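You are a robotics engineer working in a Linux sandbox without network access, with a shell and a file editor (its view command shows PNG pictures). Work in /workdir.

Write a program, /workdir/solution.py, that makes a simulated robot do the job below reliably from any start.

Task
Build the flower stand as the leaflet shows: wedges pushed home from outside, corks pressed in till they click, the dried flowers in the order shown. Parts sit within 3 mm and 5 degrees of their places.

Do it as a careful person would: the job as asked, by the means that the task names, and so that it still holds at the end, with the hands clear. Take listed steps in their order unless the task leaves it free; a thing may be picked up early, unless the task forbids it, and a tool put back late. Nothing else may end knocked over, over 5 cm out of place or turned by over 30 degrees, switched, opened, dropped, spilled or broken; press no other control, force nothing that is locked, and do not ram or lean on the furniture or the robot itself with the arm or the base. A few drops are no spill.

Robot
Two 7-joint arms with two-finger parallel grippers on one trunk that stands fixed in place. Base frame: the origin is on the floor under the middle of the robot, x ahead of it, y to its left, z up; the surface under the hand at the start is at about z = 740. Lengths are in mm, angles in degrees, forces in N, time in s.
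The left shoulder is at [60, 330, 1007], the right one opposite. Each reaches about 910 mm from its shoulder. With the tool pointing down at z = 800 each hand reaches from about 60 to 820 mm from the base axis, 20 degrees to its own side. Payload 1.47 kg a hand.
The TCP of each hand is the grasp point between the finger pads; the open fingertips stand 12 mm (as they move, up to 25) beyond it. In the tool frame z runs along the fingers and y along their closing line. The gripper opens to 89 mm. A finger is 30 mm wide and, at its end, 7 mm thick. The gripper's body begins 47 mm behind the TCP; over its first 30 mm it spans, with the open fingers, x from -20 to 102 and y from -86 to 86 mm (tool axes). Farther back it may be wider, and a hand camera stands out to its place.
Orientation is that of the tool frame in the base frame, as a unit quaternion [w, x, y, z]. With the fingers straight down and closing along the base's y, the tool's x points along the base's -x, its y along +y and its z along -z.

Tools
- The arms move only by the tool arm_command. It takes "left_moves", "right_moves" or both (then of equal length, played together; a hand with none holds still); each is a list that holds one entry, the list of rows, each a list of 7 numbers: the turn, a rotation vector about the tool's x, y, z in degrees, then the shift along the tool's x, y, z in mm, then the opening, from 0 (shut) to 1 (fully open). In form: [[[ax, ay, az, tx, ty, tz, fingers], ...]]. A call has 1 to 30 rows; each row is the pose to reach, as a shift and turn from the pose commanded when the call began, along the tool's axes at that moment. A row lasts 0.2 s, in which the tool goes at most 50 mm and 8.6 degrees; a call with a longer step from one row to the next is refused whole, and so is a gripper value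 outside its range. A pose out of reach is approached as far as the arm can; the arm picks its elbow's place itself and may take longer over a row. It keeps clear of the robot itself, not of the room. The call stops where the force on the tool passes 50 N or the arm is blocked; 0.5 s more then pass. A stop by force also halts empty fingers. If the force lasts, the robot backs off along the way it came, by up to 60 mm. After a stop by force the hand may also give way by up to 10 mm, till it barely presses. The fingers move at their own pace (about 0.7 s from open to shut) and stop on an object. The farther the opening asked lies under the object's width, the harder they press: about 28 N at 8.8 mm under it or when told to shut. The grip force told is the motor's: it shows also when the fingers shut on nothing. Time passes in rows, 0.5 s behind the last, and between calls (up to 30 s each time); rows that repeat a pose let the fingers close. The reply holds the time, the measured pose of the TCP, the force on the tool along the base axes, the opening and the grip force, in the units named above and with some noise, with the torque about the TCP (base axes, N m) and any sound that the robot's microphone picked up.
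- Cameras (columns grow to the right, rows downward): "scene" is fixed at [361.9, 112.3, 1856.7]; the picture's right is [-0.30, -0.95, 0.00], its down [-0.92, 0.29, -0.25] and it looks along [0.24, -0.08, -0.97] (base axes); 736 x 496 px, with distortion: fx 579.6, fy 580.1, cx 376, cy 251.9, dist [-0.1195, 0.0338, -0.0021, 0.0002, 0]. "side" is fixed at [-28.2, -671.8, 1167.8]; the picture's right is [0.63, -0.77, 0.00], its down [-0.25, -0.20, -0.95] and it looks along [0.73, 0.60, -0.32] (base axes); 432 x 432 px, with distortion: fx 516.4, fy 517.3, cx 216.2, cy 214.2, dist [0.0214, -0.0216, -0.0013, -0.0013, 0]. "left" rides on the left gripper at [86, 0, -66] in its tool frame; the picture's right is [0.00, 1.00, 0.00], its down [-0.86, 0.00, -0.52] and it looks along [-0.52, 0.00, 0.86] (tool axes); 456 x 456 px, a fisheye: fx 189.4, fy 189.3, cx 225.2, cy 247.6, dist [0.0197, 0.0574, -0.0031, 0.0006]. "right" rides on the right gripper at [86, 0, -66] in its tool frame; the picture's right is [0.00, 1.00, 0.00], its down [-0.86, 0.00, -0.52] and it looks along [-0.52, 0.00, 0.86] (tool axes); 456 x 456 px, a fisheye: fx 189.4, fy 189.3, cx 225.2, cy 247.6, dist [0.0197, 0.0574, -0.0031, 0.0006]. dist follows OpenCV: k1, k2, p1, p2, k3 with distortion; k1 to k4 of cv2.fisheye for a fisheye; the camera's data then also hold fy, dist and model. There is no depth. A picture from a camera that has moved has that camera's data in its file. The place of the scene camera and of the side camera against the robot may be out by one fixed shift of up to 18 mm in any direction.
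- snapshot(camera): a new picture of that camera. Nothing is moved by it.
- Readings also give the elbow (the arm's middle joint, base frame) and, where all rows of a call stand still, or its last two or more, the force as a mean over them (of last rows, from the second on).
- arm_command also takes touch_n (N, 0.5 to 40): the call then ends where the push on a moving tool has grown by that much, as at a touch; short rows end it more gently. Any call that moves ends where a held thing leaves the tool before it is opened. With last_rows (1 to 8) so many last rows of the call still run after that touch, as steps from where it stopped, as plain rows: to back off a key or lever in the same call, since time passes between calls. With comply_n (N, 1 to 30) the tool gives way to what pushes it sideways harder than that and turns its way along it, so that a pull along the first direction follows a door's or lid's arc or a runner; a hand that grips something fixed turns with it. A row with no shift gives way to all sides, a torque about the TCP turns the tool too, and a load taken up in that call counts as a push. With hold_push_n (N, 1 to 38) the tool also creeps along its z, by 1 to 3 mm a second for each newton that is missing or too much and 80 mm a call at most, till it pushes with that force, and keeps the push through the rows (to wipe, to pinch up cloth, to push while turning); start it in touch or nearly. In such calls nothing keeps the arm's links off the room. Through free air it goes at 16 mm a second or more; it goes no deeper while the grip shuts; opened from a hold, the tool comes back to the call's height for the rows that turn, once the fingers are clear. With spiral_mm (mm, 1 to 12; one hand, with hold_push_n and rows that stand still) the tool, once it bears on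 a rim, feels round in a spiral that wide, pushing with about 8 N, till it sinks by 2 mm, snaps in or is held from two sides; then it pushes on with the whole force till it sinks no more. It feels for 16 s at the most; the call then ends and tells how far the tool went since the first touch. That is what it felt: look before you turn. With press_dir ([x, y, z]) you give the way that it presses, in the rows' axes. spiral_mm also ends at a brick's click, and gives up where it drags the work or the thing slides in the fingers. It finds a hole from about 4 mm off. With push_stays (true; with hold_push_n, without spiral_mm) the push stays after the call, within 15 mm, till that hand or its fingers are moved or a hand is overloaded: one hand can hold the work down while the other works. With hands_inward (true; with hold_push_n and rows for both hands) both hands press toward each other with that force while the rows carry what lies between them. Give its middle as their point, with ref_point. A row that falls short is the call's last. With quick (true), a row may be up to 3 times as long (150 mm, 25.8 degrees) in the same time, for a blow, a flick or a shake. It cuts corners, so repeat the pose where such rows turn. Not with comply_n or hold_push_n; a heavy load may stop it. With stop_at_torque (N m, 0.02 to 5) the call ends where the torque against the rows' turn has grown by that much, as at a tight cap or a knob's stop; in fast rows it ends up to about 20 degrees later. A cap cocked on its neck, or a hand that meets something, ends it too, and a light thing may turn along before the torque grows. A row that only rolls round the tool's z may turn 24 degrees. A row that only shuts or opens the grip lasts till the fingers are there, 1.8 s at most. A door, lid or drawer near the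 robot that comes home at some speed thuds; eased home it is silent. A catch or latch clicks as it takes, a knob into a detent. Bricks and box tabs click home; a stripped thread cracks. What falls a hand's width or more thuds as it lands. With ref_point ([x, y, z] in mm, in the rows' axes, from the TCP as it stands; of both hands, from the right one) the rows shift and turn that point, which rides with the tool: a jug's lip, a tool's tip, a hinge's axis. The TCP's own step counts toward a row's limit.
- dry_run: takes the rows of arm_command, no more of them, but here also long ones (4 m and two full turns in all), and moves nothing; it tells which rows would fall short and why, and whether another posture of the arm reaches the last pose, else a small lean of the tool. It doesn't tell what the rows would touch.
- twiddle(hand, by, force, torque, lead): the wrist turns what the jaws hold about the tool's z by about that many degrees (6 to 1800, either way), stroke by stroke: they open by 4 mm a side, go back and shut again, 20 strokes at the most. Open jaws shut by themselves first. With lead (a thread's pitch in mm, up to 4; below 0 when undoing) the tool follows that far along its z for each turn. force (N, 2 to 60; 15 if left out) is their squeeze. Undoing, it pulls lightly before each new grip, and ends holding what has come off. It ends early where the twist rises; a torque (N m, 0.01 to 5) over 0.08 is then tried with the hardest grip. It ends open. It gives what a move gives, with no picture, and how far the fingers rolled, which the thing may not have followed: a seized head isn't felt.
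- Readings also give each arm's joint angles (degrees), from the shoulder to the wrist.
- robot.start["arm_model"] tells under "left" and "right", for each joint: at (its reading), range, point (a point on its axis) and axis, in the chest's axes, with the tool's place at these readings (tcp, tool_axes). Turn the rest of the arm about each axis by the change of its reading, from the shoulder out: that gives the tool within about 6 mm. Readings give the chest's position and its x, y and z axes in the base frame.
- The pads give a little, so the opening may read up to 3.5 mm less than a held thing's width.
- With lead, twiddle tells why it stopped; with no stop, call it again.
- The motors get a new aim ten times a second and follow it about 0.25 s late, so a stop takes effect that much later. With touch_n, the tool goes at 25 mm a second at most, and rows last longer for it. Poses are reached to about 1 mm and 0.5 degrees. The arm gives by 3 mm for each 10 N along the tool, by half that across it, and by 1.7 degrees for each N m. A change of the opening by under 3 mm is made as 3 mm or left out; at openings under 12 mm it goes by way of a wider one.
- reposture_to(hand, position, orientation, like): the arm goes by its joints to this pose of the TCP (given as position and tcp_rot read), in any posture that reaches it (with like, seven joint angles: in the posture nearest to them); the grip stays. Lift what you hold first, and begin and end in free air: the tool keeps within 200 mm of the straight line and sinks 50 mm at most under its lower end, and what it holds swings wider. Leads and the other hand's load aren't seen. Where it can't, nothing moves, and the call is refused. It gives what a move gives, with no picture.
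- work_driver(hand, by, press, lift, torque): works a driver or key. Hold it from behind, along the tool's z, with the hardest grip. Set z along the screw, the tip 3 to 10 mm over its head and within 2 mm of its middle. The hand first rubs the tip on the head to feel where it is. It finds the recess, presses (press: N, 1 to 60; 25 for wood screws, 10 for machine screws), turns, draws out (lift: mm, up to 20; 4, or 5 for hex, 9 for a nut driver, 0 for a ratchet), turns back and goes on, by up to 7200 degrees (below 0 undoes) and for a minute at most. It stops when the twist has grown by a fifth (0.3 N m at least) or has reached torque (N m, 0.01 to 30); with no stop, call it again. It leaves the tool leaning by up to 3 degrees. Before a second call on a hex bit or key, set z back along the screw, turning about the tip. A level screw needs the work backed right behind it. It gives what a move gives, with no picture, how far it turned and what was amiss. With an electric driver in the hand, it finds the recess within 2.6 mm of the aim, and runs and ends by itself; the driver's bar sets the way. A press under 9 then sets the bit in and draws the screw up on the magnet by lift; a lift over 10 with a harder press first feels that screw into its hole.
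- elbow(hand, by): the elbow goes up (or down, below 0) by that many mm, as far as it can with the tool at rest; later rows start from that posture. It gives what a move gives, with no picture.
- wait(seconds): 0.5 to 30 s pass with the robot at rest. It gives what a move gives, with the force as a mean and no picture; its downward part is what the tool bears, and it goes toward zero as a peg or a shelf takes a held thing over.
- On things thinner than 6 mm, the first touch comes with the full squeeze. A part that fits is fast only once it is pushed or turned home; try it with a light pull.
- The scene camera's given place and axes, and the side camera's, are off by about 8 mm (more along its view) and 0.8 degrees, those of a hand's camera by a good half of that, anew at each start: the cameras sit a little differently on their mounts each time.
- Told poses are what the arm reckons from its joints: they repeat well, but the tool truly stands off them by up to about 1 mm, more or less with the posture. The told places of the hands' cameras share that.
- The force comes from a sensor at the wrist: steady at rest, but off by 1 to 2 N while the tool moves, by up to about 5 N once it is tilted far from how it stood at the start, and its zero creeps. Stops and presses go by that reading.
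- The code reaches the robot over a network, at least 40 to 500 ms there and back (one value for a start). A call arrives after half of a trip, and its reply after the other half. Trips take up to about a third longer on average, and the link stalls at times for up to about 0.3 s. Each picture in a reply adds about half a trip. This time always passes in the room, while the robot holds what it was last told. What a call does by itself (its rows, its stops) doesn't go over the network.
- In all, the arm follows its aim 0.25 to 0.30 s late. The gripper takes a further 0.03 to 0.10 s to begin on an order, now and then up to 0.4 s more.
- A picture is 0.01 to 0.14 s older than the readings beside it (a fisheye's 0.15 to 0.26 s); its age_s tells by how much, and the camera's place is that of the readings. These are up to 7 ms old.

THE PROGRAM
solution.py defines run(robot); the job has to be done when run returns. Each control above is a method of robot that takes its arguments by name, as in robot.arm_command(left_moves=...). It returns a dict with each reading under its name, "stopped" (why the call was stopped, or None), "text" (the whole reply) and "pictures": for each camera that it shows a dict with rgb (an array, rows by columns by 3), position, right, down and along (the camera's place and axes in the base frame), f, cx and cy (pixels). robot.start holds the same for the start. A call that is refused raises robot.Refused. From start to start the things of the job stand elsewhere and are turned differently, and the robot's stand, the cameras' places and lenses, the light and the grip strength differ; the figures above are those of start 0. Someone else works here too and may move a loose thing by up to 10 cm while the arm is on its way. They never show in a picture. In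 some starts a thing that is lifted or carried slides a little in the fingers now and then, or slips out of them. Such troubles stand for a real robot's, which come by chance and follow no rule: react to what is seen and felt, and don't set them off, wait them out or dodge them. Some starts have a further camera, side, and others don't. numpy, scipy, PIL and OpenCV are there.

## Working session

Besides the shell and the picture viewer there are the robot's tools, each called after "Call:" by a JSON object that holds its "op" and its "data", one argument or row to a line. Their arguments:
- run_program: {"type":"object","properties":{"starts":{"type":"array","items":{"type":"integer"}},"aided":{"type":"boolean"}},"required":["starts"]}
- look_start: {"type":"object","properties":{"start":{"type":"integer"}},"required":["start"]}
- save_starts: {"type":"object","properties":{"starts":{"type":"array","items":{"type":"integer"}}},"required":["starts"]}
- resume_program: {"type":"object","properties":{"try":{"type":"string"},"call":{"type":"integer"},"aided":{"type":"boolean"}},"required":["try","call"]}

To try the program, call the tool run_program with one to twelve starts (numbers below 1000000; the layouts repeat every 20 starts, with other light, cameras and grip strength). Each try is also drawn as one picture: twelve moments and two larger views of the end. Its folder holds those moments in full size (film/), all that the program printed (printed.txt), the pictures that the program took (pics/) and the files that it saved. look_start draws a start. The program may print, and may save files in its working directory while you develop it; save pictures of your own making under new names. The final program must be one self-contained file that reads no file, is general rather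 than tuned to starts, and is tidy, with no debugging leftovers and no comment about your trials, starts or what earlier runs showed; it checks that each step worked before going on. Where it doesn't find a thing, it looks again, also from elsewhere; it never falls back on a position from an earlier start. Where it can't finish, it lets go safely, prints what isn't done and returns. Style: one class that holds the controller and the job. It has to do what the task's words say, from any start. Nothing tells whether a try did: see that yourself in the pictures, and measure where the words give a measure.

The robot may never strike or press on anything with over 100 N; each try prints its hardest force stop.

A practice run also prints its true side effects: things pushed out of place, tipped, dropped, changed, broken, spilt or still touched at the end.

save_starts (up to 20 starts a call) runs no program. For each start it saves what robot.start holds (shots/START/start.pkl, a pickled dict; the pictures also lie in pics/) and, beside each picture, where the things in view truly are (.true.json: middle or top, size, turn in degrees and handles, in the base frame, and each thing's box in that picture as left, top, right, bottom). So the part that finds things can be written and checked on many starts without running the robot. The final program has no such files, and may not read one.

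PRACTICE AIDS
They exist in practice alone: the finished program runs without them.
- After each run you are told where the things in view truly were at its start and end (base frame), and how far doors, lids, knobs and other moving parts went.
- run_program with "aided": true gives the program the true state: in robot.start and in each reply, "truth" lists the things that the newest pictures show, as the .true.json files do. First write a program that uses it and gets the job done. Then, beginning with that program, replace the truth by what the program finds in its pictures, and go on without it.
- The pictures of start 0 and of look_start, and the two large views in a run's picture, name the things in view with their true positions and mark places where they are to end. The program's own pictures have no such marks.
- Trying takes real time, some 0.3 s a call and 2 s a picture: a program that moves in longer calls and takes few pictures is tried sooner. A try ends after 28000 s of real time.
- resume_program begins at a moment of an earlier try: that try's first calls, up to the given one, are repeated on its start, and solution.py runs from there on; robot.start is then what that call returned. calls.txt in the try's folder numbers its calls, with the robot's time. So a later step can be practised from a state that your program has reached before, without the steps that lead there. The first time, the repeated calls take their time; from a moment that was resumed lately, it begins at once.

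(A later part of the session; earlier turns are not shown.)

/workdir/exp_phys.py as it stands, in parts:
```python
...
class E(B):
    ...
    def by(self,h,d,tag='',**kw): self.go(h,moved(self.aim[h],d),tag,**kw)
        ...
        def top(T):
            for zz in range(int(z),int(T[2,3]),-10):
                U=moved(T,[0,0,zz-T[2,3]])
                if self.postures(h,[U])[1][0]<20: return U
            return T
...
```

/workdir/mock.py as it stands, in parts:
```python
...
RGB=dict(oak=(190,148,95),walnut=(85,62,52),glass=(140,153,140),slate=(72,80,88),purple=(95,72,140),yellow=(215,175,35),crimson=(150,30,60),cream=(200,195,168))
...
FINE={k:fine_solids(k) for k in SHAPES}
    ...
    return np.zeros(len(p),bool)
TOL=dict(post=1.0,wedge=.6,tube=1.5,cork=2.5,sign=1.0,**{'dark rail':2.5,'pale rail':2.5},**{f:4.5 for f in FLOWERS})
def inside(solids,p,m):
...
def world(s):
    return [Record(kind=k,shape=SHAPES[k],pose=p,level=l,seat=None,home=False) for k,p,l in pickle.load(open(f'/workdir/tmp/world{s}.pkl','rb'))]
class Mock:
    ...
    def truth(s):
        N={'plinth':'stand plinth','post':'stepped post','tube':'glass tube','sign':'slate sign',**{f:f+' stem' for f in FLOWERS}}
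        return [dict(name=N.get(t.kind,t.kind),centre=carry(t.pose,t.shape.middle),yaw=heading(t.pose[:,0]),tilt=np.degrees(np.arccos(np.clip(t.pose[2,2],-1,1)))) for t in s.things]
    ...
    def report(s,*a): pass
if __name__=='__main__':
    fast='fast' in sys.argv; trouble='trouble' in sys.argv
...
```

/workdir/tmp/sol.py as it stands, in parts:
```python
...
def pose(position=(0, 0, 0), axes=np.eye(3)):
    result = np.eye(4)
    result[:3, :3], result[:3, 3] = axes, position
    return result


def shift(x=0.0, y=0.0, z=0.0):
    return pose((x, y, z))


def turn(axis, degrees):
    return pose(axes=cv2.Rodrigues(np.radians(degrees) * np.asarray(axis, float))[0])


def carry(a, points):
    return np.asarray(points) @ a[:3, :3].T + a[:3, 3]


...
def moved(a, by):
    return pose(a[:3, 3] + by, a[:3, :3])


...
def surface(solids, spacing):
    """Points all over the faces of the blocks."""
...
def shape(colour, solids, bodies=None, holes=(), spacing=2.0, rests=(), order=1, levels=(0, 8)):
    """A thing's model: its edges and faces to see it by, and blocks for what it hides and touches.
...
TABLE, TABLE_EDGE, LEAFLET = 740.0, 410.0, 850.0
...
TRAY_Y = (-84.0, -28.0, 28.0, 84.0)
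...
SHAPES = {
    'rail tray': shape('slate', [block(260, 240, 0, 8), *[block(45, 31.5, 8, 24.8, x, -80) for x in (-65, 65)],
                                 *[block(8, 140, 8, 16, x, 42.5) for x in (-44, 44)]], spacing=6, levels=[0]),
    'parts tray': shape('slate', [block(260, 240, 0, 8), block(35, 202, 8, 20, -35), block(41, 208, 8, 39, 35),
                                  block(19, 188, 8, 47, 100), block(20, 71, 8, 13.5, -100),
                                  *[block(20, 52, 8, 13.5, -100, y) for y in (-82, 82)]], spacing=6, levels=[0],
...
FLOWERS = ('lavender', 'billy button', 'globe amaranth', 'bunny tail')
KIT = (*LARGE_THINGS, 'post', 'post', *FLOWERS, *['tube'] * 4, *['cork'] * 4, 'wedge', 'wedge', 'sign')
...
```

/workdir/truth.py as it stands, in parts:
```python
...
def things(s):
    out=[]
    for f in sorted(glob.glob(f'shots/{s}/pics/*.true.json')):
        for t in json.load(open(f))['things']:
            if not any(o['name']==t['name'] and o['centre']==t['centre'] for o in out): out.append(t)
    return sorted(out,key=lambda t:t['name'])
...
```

```bash
cd /workdir && python3 tmp/why.py 0 1 3 5 7 9 12 14 15 16 17 18 wedge 2>&1 | cut -c1-150 | awk '/^L/{print; c=0; next} {if ($0 !~ /ground -[0-9][0-9]/ && c++<9) print}' | head -130
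```

```text
L1 wedge[ 594 -178  758] y-75 t0 low 748.0: direct inf any inf
   g0 s0 w6/16 lean 0 to -1 cam -75 roll 0 ['parts tray -23.7'] reach [inf  0.] [inf inf]
   g1 s0 w6/12 lean 0 to -1 cam -75 roll 0 ['parts tray -23.6'] reach [inf  0.] [inf inf]
   g2 s0 w6/16 lean 0 to -1 cam 105 roll 0 ['parts tray -23.7', 'tube -2.8'] reach [inf  0.] [inf inf]
   g3 s0 w6/12 lean 0 to -1 cam 105 roll 0 ['parts tray -23.6', 'tube -2.8'] reach [inf  0.] [inf inf]
   g4 s0 w6/16 lean 15 to -75 cam -75 roll 0 ['parts tray -23.0'] reach [0. 0.] [inf inf]
   g5 s0 w6/12 lean 15 to -75 cam -75 roll 0 ['parts tray -21.5'] reach [0. 0.] [inf inf]
   g6 s0 w6/16 lean 15 to -75 cam 105 roll 0 ['parts tray -23.0', 'tube -1.3'] reach [0. 0.] [inf inf]
   g7 s0 w6/12 lean 15 to -75 cam 105 roll 0 ['parts tray -21.5', 'tube -1.3'] reach [0. 0.] [inf inf]
   g8 s0 w6/16 lean 15 to 105 cam -75 roll 0 ['parts tray -28.4', 'tube -13.5'] reach [inf  0.] [inf inf]
L1 wedge[ 631 -357  750] y36 t0 low 740.0: direct inf any 9
L3 wedge[ 453 -270  743] y56 t90 low 740.0: direct inf any inf
   g32 s0 w38/46 lean 0 to 100 cam -34 roll 0 ['parts tray -6.6'] reach [0.1 0. ] [inf inf]
   g33 s0 w38/43 lean 0 to 100 cam -34 roll 0 ['parts tray -6.6'] reach [0.1 0. ] [inf inf]
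   g34 s0 w38/46 lean 0 to 100 cam 146 roll 0 ['parts tray -6.6', 'tube -33.7', 'tube -33.7'] reach [0. 0.] [inf inf]
   g35 s0 w38/43 lean 0 to 100 cam 146 roll 0 ['parts tray -6.6', 'tube -33.7', 'tube -33.7'] reach [0. 0.] [inf inf]
   g36 s0 w38/46 lean 0 to 100 cam -34 roll 0 ['parts tray -6.6', 'wedge -3.2'] reach [0.7 0. ] [inf inf]
   g37 s0 w38/43 lean 0 to 100 cam -34 roll 0 ['parts tray -6.6'] reach [0.7 0. ] [inf inf]
   g38 s0 w38/46 lean 0 to 100 cam 146 roll 0 ['parts tray -6.6', 'tube -33.7', 'tube -33.7', 'wedge -3.2'] reach [0.6 0. ] [inf inf]
   g39 s0 w38/43 lean 0 to 100 cam 146 roll 0 ['parts tray -6.6', 'tube -33.7', 'tube -33.7'] reach [0.6 0. ] [inf inf]
   g40 s0 w38/46 lean 0 to 100 cam -34 roll 0 ['parts tray -12.1', 'wedge -21.5'] reach [inf  0.] [inf inf]
L5 wedge[ 591 -359  743] y-21 t90 low 740.0: direct inf any inf
   g50 s0 w38/46 lean 0 to -15 cam 69 roll 0 ['parts tray -5.7'] reach [inf  0.] [inf inf]
   g51 s0 w38/43 lean 0 to -15 cam 69 roll 0 ['parts tray -6.1'] reach [inf  0.] [inf inf]
   g52 s0 w38/46 lean 0 to -15 cam -111 roll 0 ['parts tray -5.7', 'tube -33.7'] reach [inf  0.] [inf inf]
   g53 s0 w38/43 lean 0 to -15 cam -111 roll 0 ['parts tray -6.1', 'tube -33.7'] reach [inf  0.] [inf inf]
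   g54 s0 w38/46 lean 0 to -15 cam 69 roll 0 ['parts tray -6.6'] reach [inf  0.] [inf inf]
   g55 s0 w38/43 lean 0 to -15 cam 69 roll 0 ['parts tray -6.6'] reach [inf  0.] [inf inf]
   g56 s0 w38/46 lean 0 to -15 cam -111 roll 0 ['parts tray -6.6', 'tube -33.7'] reach [inf  0.] [inf inf]
   g57 s0 w38/43 lean 0 to -15 cam -111 roll 0 ['parts tray -6.6', 'tube -33.7'] reach [inf  0.] [inf inf]
   g58 s0 w38/46 lean 0 to -15 cam 69 roll 0 ['parts tray -18.6'] reach [inf  0.] [inf inf]
L5 wedge[ 747 -160  750] y138 t0 low 740.0: direct inf any inf
   g0 s0 w6/16 lean 0 to 166 cam 138 roll 0 ['parts tray -6.6', 'billy button -73.5', 'bunny tail -106.5'] reach [inf  0.] [inf inf]
   g1 s0 w6/12 lean 0 to 166 cam 138 roll 0 ['parts tray -6.6', 'billy button -73.5', 'bunny tail -106.3'] reach [inf  0.] [inf inf]
   g2 s0 w6/16 lean 0 to 166 cam -42 roll 0 ['parts tray -6.6', 'billy button -73.5', 'bunny tail -106.5', 'tube -15.8'] reach [inf  0.] [inf inf]
   g3 s0 w6/12 lean 0 to 166 cam -42 roll 0 ['parts tray -6.6', 'billy button -73.5', 'bunny tail -106.3', 'tube -15.8'] reach [inf  0.] [inf inf]
   g8 s0 w6/16 lean 15 to -42 cam 138 roll 0 ['parts tray -34.0', 'billy button -120.3', 'bunny tail -103.9', 'tube -43.0'] reach [inf  0.] [inf inf]
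   g9 s0 w6/12 lean 15 to -42 cam 138 roll 0 ['parts tray -23.6', 'billy button -120.3', 'bunny tail -103.7', 'tube -43.0'] reach [inf  0.] [inf inf]
   g10 s0 w6/16 lean 15 to -42 cam -42 roll 0 ['parts tray -34.0', 'billy button -120.3', 'bunny tail -103.9', 'tube -43.0'] reach [inf  0.] [inf inf]
   g11 s0 w6/12 lean 15 to -42 cam -42 roll 0 ['parts tray -23.6', 'billy button -120.3', 'bunny tail -103.7', 'tube -43.0'] reach [inf  0.] [inf inf]
   g12 s0 w6/16 lean 0 to 166 cam 138 roll 0 ['parts tray -3.1', 'billy button -70.0', 'bunny tail -103.0'] reach [inf  0.] [inf inf]
L7 wedge[ 516 -142  758] y83 t0 low 748.0: direct 5 any 5
L9 wedge[ 455 -391  743] y109 t90 low 740.0: direct inf any 1
L9 wedge[ 673 -300  758] y89 t0 low 748.0: direct inf any inf
   g0 s0 w6/16 lean 0 to 89 cam 89 roll 0 ['parts tray -25.7', 'lavender -110.6', 'globe amaranth -63.4', 'bunny tail -43.8', 'tube -10.8'] reach [inf
   g1 s0 w6/12 lean 0 to 89 cam 89 roll 0 ['parts tray -25.6', 'lavender -110.5', 'globe amaranth -63.4', 'bunny tail -43.8', 'tube -10.8'] reach [inf
   g2 s0 w6/16 lean 0 to 89 cam -91 roll 0 ['parts tray -25.7', 'lavender -110.6', 'billy button -62.8', 'globe amaranth -31.7', 'bunny tail -78.6'] r
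   g3 s0 w6/12 lean 0 to 89 cam -91 roll 0 ['parts tray -25.6', 'lavender -110.5', 'billy button -62.8', 'globe amaranth -31.7', 'bunny tail -78.6'] r
   g4 s0 w6/16 lean 15 to 89 cam 89 roll 0 ['parts tray -27.3', 'lavender -124.6', 'globe amaranth -47.5', 'bunny tail -29.8', 'tube -41.9'] reach [in
   g5 s0 w6/12 lean 15 to 89 cam 89 roll 0 ['parts tray -27.2', 'lavender -124.6', 'globe amaranth -47.5', 'bunny tail -29.8', 'tube -41.9'] reach [in
   g6 s0 w6/16 lean 15 to 89 cam -91 roll 0 ['parts tray -27.3', 'lavender -124.6', 'billy button -40.9', 'globe amaranth -48.5', 'bunny tail -8.4'] r
   g7 s0 w6/12 lean 15 to 89 cam -91 roll 0 ['parts tray -27.2', 'lavender -124.6', 'billy button -40.9', 'globe amaranth -48.5', 'bunny tail -8.4'] r
   g8 s0 w6/16 lean 15 to -91 cam 89 roll 0 ['parts tray -28.6', 'lavender -119.3', 'billy button -45.8', 'globe amaranth -44.4', 'bunny tail -88.8'] 
L12 wedge[ 449 -357  743] y-54 t90 low 740.0: direct inf any inf
   g50 s0 w38/46 lean 0 to -39 cam 36 roll 0 ['parts tray -6.5'] reach [inf  0.] [inf inf]
   g51 s0 w38/43 lean 0 to -39 cam 36 roll 0 ['parts tray -6.5'] reach [inf  0.] [inf inf]
   g52 s0 w38/46 lean 0 to -39 cam -144 roll 0 ['parts tray -6.5'] reach [inf  0.] [inf inf]
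   g53 s0 w38/43 lean 0 to -39 cam -144 roll 0 ['parts tray -6.5'] reach [inf  0.] [inf inf]
   g54 s0 w38/46 lean 0 to -39 cam 36 roll 0 ['parts tray -6.5', 'sign -2.6'] reach [inf  0.] [inf inf]
   g55 s0 w38/43 lean 0 to -39 cam 36 roll 0 ['parts tray -6.5', 'sign -3.0'] reach [inf  0.] [inf inf]
   g56 s0 w38/46 lean 0 to -39 cam -144 roll 0 ['parts tray -6.5', 'sign -2.6'] reach [inf  0.] [inf inf]
   g57 s0 w38/43 lean 0 to -39 cam -144 roll 0 ['parts tray -6.5', 'sign -3.0'] reach [inf  0.] [inf inf]
   g58 s0 w38/46 lean 0 to -39 cam 36 roll 0 ['parts tray -12.0', 'sign -2.6'] reach [inf  0.] [inf inf]
L12 wedge[ 446 -490  743] y61 t90 low 740.0: direct inf any inf
   g32 s0 w38/46 lean 0 to 117 cam -29 roll 0 [] reach [inf 1.3] [inf inf]
   g33 s0 w38/43 lean 0 to 117 cam -29 roll 0 [] reach [inf 1.3] [inf inf]
   g34 s0 w38/46 lean 0 to 117 cam 151 roll 0 ['tube -25.7'] reach [inf  0.] [inf inf]
   g35 s0 w38/43 lean 0 to 117 cam 151 roll 0 ['tube -25.7'] reach [inf  0.] [inf inf]
   g36 s0 w38/46 lean 0 to 117 cam -29 roll 0 ['parts tray -6.5'] reach [inf 1.2] [inf inf]
   g37 s0 w38/43 lean 0 to 117 cam -29 roll 0 ['parts tray -6.5'] reach [inf 1.2] [inf inf]
   g38 s0 w38/46 lean 0 to 117 cam 151 roll 0 ['parts tray -6.5', 'tube -25.7'] reach [inf  0.] [inf inf]
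   g39 s0 w38/43 lean 0 to 117 cam 151 roll 0 ['parts tray -6.5', 'tube -25.7'] reach [inf  0.] [inf inf]
   g40 s0 w38/46 lean 0 to 117 cam -29 roll 0 ['parts tray -6.5'] reach [inf 1.1] [inf inf]
L15 wedge[ 460 -282  743] y88 t90 low 740.0: direct inf any inf
   g32 s0 w38/46 lean 0 to 123 cam -2 roll 0 ['parts tray -6.6', 'tube -56.9'] reach [inf 1.4] [inf inf]
   g33 s0 w38/43 lean 0 to 123 cam -2 roll 0 ['parts tray -6.6', 'tube -57.3'] reach [inf 1.4] [inf inf]
   g34 s0 w38/46 lean 0 to 123 cam 178 roll 0 ['parts tray -6.6', 'tube -56.9'] reach [inf  0.] [inf inf]
   g35 s0 w38/43 lean 0 to 123 cam 178 roll 0 ['parts tray -6.6', 'tube -57.3'] reach [inf  0.] [inf inf]
   g36 s0 w38/46 lean 0 to 123 cam -2 roll 0 ['parts tray -6.6', 'tube -56.9'] reach [inf 1.2] [inf inf]
   g37 s0 w38/43 lean 0 to 123 cam -2 roll 0 ['parts tray -6.6', 'tube -57.3'] reach [inf 1.2] [inf inf]
   g38 s0 w38/46 lean 0 to 123 cam 178 roll 0 ['parts tray -6.6', 'tube -56.9'] reach [inf  0.] [inf inf]
   g39 s0 w38/43 lean 0 to 123 cam 178 roll 0 ['parts tray -6.6', 'tube -57.3'] reach [inf  0.] [inf inf]
   g40 s0 w38/46 lean 0 to 123 cam -2 roll 0 ['parts tray -12.1', 'tube -56.9'] reach [inf 1.1] [inf inf]
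L15 wedge[614 -30 743] y26 t90 low 740.0: direct inf any inf
   g32 s0 w38/46 lean 0 to -135 cam -64 roll 0 ['parts tray -6.6'] reach [0. 0.] [inf inf]
   g33 s0 w38/43 lean 0 to -135 cam -64 roll 0 ['parts tray -6.6'] reach [0. 0.] [inf inf]
   g34 s0 w38/46 lean 0 to -135 cam 116 roll 0 ['parts tray -6.6'] reach [0. 0.] [inf inf]
   g35 s0 w38/43 lean 0 to -135 cam 116 roll 0 ['parts tray -6.6'] reach [0. 0.] [inf inf]
   g36 s0 w38/46 lean 0 to -135 cam -64 roll 0 ['parts tray -6.6'] reach [0. 0.] [inf inf]
   g37 s0 w38/43 lean 0 to -135 cam -64 roll 0 ['parts tray -6.6'] reach [0. 0.] [inf inf]
   g38 s0 w38/46 lean 0 to -135 cam 116 roll 0 ['parts tray -6.6'] reach [0. 0.] [inf inf]
   g39 s0 w38/43 lean 0 to -135 cam 116 roll 0 ['parts tray -6.6'] reach [0. 0.] [inf inf]
   g40 s0 w38/46 lean 0 to -135 cam -64 roll 0 ['parts tray -6.6'] reach [0. 0.] [inf inf]
L16 wedge[ 457 -173  747] y-32 t91 low 741.0: direct inf any inf
   g50 s0 w38/46 lean 9 to -27 cam 58 roll 9 ['ground 0.7', 'parts tray 0.2', 'wedge -20.1'] reach [0.  0.3] [inf inf]
   g51 s0 w38/43 lean 9 to -27 cam 58 roll 9 ['ground 0.7', 'parts tray 0.2', 'wedge -20.1'] reach [0.  0.3] [inf inf]
   g52 s0 w38/46 lean 9 to -27 cam -122 roll 9 ['ground 0.7', 'parts tray 0.2', 'wedge -20.1'] reach [0. 0.] [inf inf]
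   g53 s0 w38/43 lean 9 to -27 cam -122 roll 9 ['ground 0.7', 'parts tray 0.2', 'wedge -20.1'] reach [0. 0.] [inf inf]
   g54 s0 w38/46 lean 9 to -27 cam 58 roll 9 ['parts tray -3.9', 'wedge -1.5'] reach [0.  0.3] [inf inf]
   g55 s0 w38/43 lean 9 to -27 cam 58 roll 9 ['parts tray -3.9', 'wedge -1.5'] reach [0.  0.3] [inf inf]
   g56 s0 w38/46 lean 9 to -27 cam -122 roll 9 ['parts tray -3.9', 'wedge -1.5'] reach [0. 0.] [inf inf]
   g57 s0 w38/43 lean 9 to -27 cam -122 roll 9 ['parts tray -3.9', 'wedge -1.5'] reach [0. 0.] [inf inf]
   g58 s0 w38/46 lean 9 to -27 cam 58 roll 9 ['parts tray -3.8'] reach [0.  0.3] [inf inf]
L17 wedge[ 573 -236  758] y-94 t0 low 748.0: direct inf any inf
   g0 s0 w6/16 lean 0 to -103 cam -94 roll 0 ['sign -16.6'] reach [inf  0.] [inf inf]
   g1 s0 w6/12 lean 0 to -103 cam -94 roll 0 ['sign -16.5'] reach [inf  0.] [inf inf]
   g2 s0 w6/16 lean 0 to -103 cam 86 roll 0 ['sign -16.6'] reach [inf  0.] [inf inf]
   g3 s0 w6/12 lean 0 to -103 cam 86 roll 0 ['sign -16.5'] reach [inf  0.] [inf inf]
   g4 s0 w6/16 lean 15 to -94 cam -94 roll 0 ['parts tray -1.6', 'sign -18.2'] reach [inf  0.] [inf inf]
   g5 s0 w6/12 lean 15 to -94 cam -94 roll 0 ['parts tray -1.5', 'sign -18.2'] reach [inf  0.] [inf inf]
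   g6 s0 w6/16 lean 15 to -94 cam 86 roll 0 ['parts tray -1.6', 'sign -18.2'] reach [inf  0.] [inf inf]
   g7 s0 w6/12 lean 15 to -94 cam 86 roll 0 ['parts tray -1.5', 'sign -18.2'] reach [inf  0.] [inf inf]
   g8 s0 w6/16 lean 15 to 86 cam -94 roll 0 ['sign -15.4'] reach [inf  0.] [inf inf]
L17 wedge[706 -92 750] y175 t0 low 740.0: direct 5 any 5
```

```bash
cd /workdir && cat > tmp/top.py <<'EOF'
import sys; sys.path.insert(0,'/workdir')
from mock import *
def draw(things,x0=400,x1=900,y0=-600,y1=100,s=.9,label=''):
    im=np.full((int((x1-x0)*s),int((y1-y0)*s),3),235,np.uint8); P=[];C=[]
    for t in things:
        if t.pose is None: continue
        p=carry(t.pose,surface(FINE[t.kind],1)); c=np.array(RGB[t.shape.colour] if t.kind!='wedge' else (255,0,0) )*np.ones((len(p),1))
        if t.kind=='sign': c[:]=(0,0,255)
        if 'tray' in t.kind: c=c*(2.2-(p[:,2:]-748)/30)
        P.append(p);C.append(c)
    P=np.concatenate(P);C=np.concatenate(C);o=np.argsort(P[:,2]);P=P[o];C=C[o]
    r=((x1-P[:,0])*s).astype(int);c=((y1-P[:,1])*s).astype(int);k=(r>=0)&(r<im.shape[0])&(c>=0)&(c<im.shape[1])
    im[r[k],c[k]]=np.clip(C[k],0,255); cv2.putText(im,label,(5,20),0,.7,(0,0,0),2); im[:,-2:]=0; im[-2:]=0; return im[...,::-1]
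if __name__=='__main__':
    ims=[draw(world(int(a)),y0=-600,y1=50,s=.85,label='L'+a) for a in sys.argv[1:]]
    while len(ims)%3: ims.append(ims[0]*0)
    cv2.imwrite('/workdir/tmp/top.png',np.vstack([np.hstack(ims[i:i+3]) for i in range(0,len(ims),3)]))
EOF
python3 tmp/top.py 0 1 3 5 9 12 15 16 17
```

```text
(no output)
```

View /workdir/tmp/top.png

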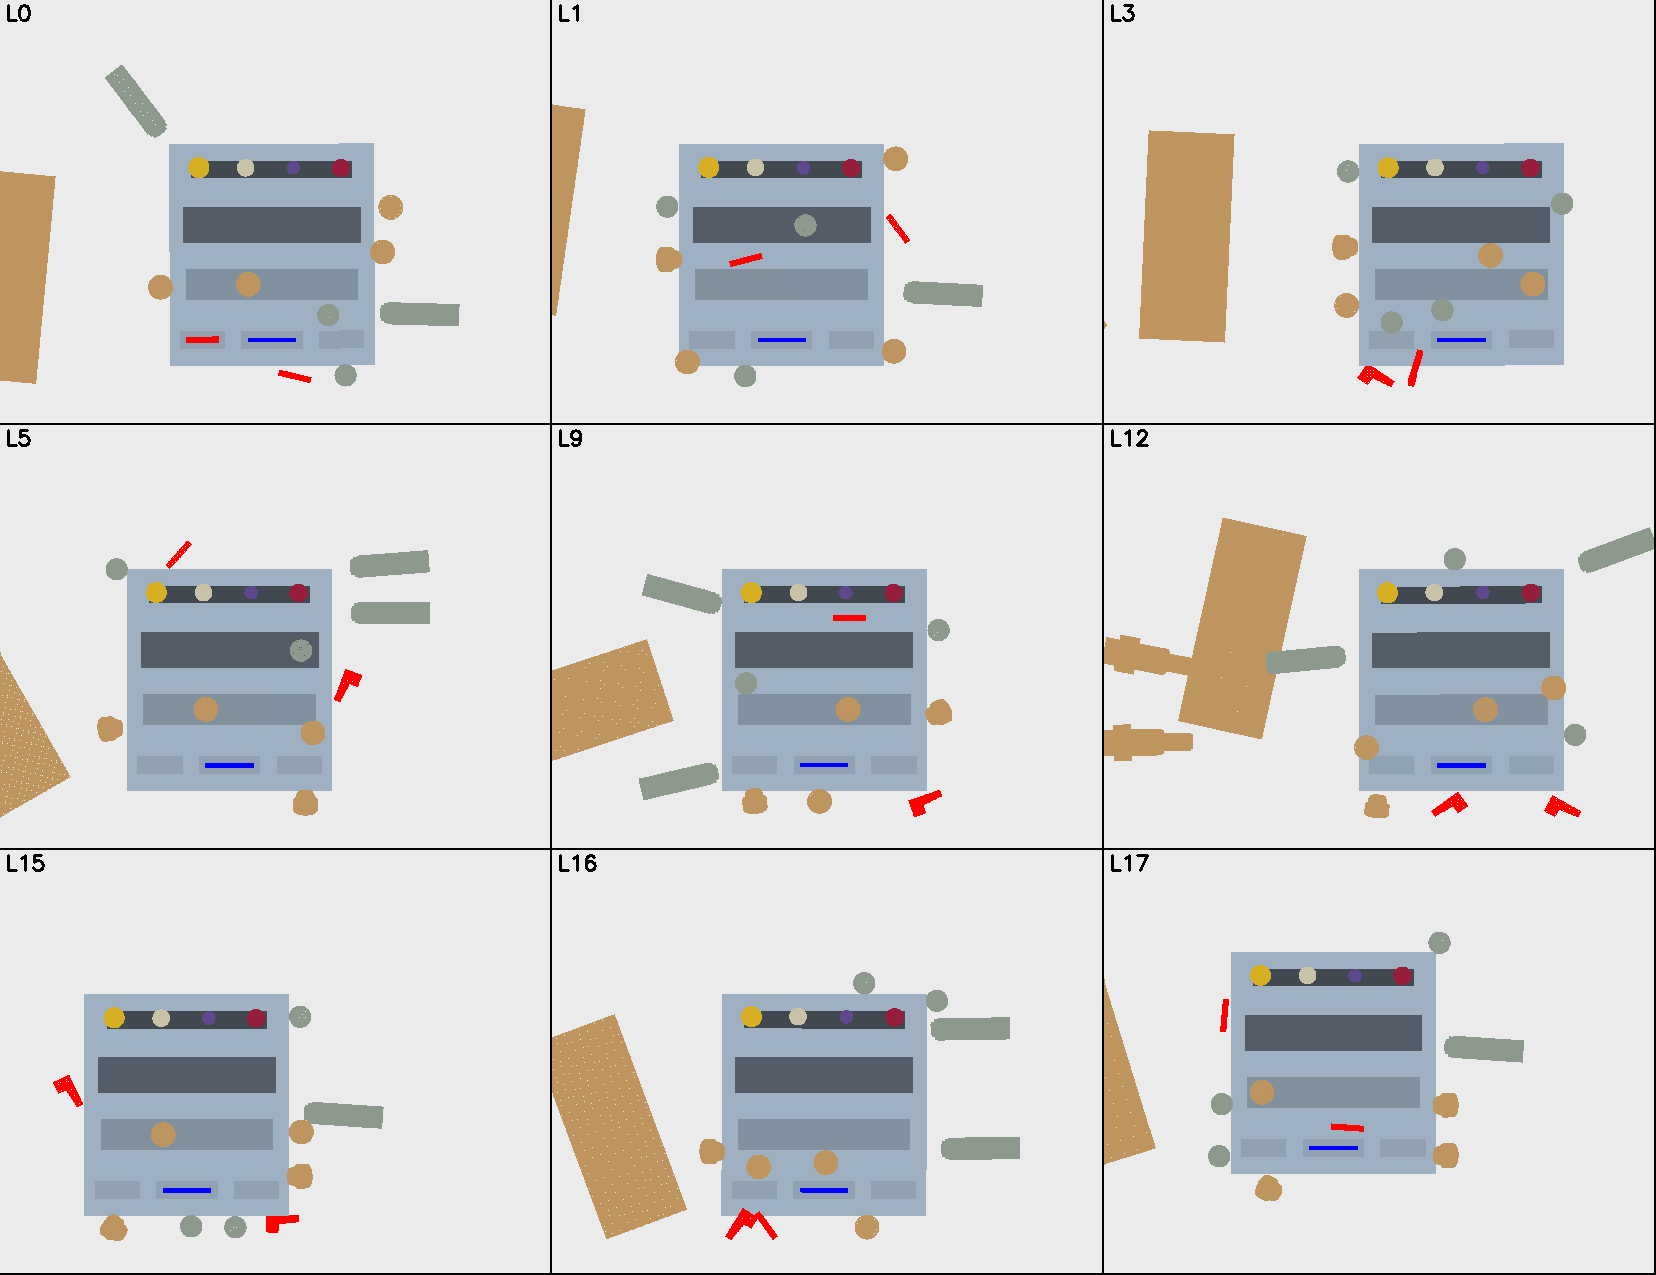

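```bash
cd /workdir && python3 tmp/why.py 0 1 3 5 7 9 12 14 15 16 17 18 lav billy globe bunny sign 2>&1 | cut -c1-150 | awk '/^L/{print; c=0; next} {if (c++<8) print}' | head -70; cat tmp/mkworld.py; cat truth.py | head -30
```

```text
L0 lavender[ 703 -295  890] y0 t2 low 747.8: direct 11 any 11
L3 lavender[ 703 -396  890] y0 t2 low 747.8: direct 17 any 17
L9 lavender[ 703 -296  890] y-0 t2 low 747.8: direct 16 any 16
L12 lavender[ 703 -396  890] y0 t2 low 747.7: direct 13 any 13
L16 lavender[ 704 -297  890] y-0 t2 low 747.8: direct 17 any 17
L17 lavender[ 752 -245  890] y-0 t2 low 747.8: direct 13 any 13
L18 lavender[ 702 -296  890] y-0 t2 low 747.8: direct 16 any 16
exec(open('tmp/base.py').read())
import truth
for s in map(int,sys.argv[1:]):
    shots=pickle.load(open(f'runs/005_start{s}/shots.pkl','rb'))[0][:8]
    d=D(); d.mounts={}; d.rays={}; d.whites={}; d.random=np.random.default_rng(0); d.lines=[]; d.log=lambda *a:0; V=[]
    d.things=[Record(kind=k,shape=SHAPES[k],pose=None,seat=None,level=True) for k in KIT]
    for c,pic,state,*_ in shots: d.state=state; V.append(d.take_view(c,pic))
    d.calibrate(V); d.find_lost(V,np.zeros(3),np.inf)
    pickle.dump([(t.kind,t.pose,t.level) for t in d.things],open(f'tmp/world{s}.pkl','wb'))
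    print(s,[(t.kind,None if t.pose is None else (d.middle(t).round().tolist(),round(float(np.degrees(np.arccos(np.clip(t.pose[2,2],-1,1))))))) for t in d.things if t.kind=='wedge' or t.pose is None],[(t['centre'],t['yaw'],t['tilt']) for t in truth.things(s) if t['name']=='wedge'])
import json,glob,pickle
def things(s):
    out=[]
    for f in sorted(glob.glob(f'shots/{s}/pics/*.true.json')):
        for t in json.load(open(f))['things']:
            if not any(o['name']==t['name'] and o['centre']==t['centre'] for o in out): out.append(t)
    return sorted(out,key=lambda t:t['name'])
if __name__=='__main__':
    import collections
    by=collections.defaultdict(list)
    for s in range(20):
        for t in things(s): by[t['name']].append((s,t))
    for n in by:
        print('==',n,by[n][0][1]['size'], len(by[n]))
        if 'stem' in n and 'lav' not in n: continue
        if n=='dark rail': continue
        last=None; line=''
        for s,t in by[n]:
            if s!=last: line+=('\n' if n in('wedge','glass tube','stepped post') or s%3==0 else ' | ')+f'{s}:'; last=s
            c=t['centre']; line+=f" ({c[0]:.0f},{c[1]:.0f},{c[2]:.0f} y{t['yaw']:.0f} t{t['tilt']})"
        print(line)
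    for s in range(20):
        d=pickle.load(open(f'shots/{s}/start.pkl','rb'))
        print(s,list(d['pictures']),d['left_position'],d['right_position'],d['chest position'], round(d['pictures']['left']['f']),round(d['pictures']['right']['f']),d['pictures']['left']['rgb'].shape[:2],d['pictures']['left']['model'])
```

```bash
cd /workdir && cat > tmp/mkw2.py <<'EOF'
import sys; sys.path.insert(0,'/workdir')
from mock import *
import truth
ref=world(0)
for s in (2,4,6,8,10,11,13,19):
    T=truth.things(s); by=lambda n:[t for t in T if t['name']==n]
    sg=by('slate sign')[0]; tray=pose((sg['centre'][0]+100,sg['centre'][1],TABLE))
    def at(kind,t,R):
        m=SHAPES[kind]; P=pose(t['centre'])@R@pose(-m.middle); low=carry(P,m.corners)[:,2].min()
        lv=TABLE+np.array([0,8,16]); return moved(P,Z*(lv[abs(lv-low).argmin()]-low))
    out=[]; used={}
    for k in KIT:
        i=used[k]=used.get(k,-1)+1
        if k=='parts tray': P=tray
        elif k=='rail tray':
            t=by('pale rail')[0]; P=pose((*t['centre'][:2],TABLE))@turn(Z,ref[3].pose[0,0] and -3)
        elif k=='cork': P=tray@shift(-35,TRAY_Y[i],20)
        elif k in FLOWERS:
            t=by(k+' stem')[0]; P=tray@shift(100,min(TRAY_Y,key=lambda y:abs(y+tray[1,3]-t['centre'][1])),8)
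        else:
            n={'plinth':'stand plinth','post':'stepped post','tube':'glass tube','sign':'slate sign'}.get(k,k); L=by(n)
            if i>=len(L): print(s,'missing',k); t=dict(centre=(450+60*i,100,760),yaw=0,tilt=0)
            else: t=L[i]
            R=turn(Z,t['yaw'])@(turn(X if k=='wedge' else Y,t['tilt']) if t['tilt']>45 else pose())
            if k=='sign': R=turn(Z,-90)
            P=at(k,t,R)
        out.append((k,P,True))
    pickle.dump(out,open(f'tmp/world{s}.pkl','wb'))
    print(s,'tray',tray[:2,3],'rails',by('pale rail')[0]['centre'],by('pale rail')[0]['yaw'],[(np.subtract(t['centre'],tray[:3,3]).tolist(),t['yaw'],t['tilt']) for t in by('wedge')])
EOF
python3 tmp/mkw2.py; python3 tmp/top.py 2 4 6 8 10 11 13 19 7 14 18
```

```text
2 tray [ 650. -320.] rails [628.0, 285.0, 761.0] 0.0 [([-145.0, -67.0, 10.0], 53.0, 0), ([-74.0, -54.0, 18.0], -99.0, 0)]
4 tray [ 600. -170.] rails [558.0, 396.0, 761.0] -2.0 [([-148.0, -9.0, 14.0], -11.0, 13), ([-5.0, -128.0, 16.0], 77.0, 19)]
6 tray [ 600. -270.] rails [656.0, 320.0, 761.0] -1.0 [([-138.0, 86.0, 16.0], 169.0, 19), ([67.0, -48.0, 18.0], 77.0, 0)]
8 tray [ 600. -220.] rails [563.0, 373.0, 761.0] 1.0 [([-139.0, 38.0, 15.0], 167.0, 18), ([-99.0, -138.0, 3.0], -159.0, 90)]
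10 tray [ 650. -220.] rails [612.0, 359.0, 761.0] -6.0 [([-82.0, 63.0, 18.0], 63.0, 0), ([61.0, -132.0, 10.0], -155.0, 0)]
11 tray [ 600. -220.] rails [601.0, 371.0, 761.0] 7.0 [([-142.0, 61.0, 15.0], 23.0, 16), ([-145.0, -97.0, 14.0], -32.0, 15)]
13 tray [ 600. -370.] rails [598.0, 229.0, 761.0] -2.0 [([-72.0, 67.0, 18.0], 74.0, 0), ([-144.0, -134.0, 10.0], -8.0, 0)]
19 tray [ 600. -170.] rails [625.0, 351.0, 761.0] -12.0 [([-149.0, 4.0, 3.0], -69.0, 90), ([-103.0, -49.0, 18.0], 167.0, 0)]
```

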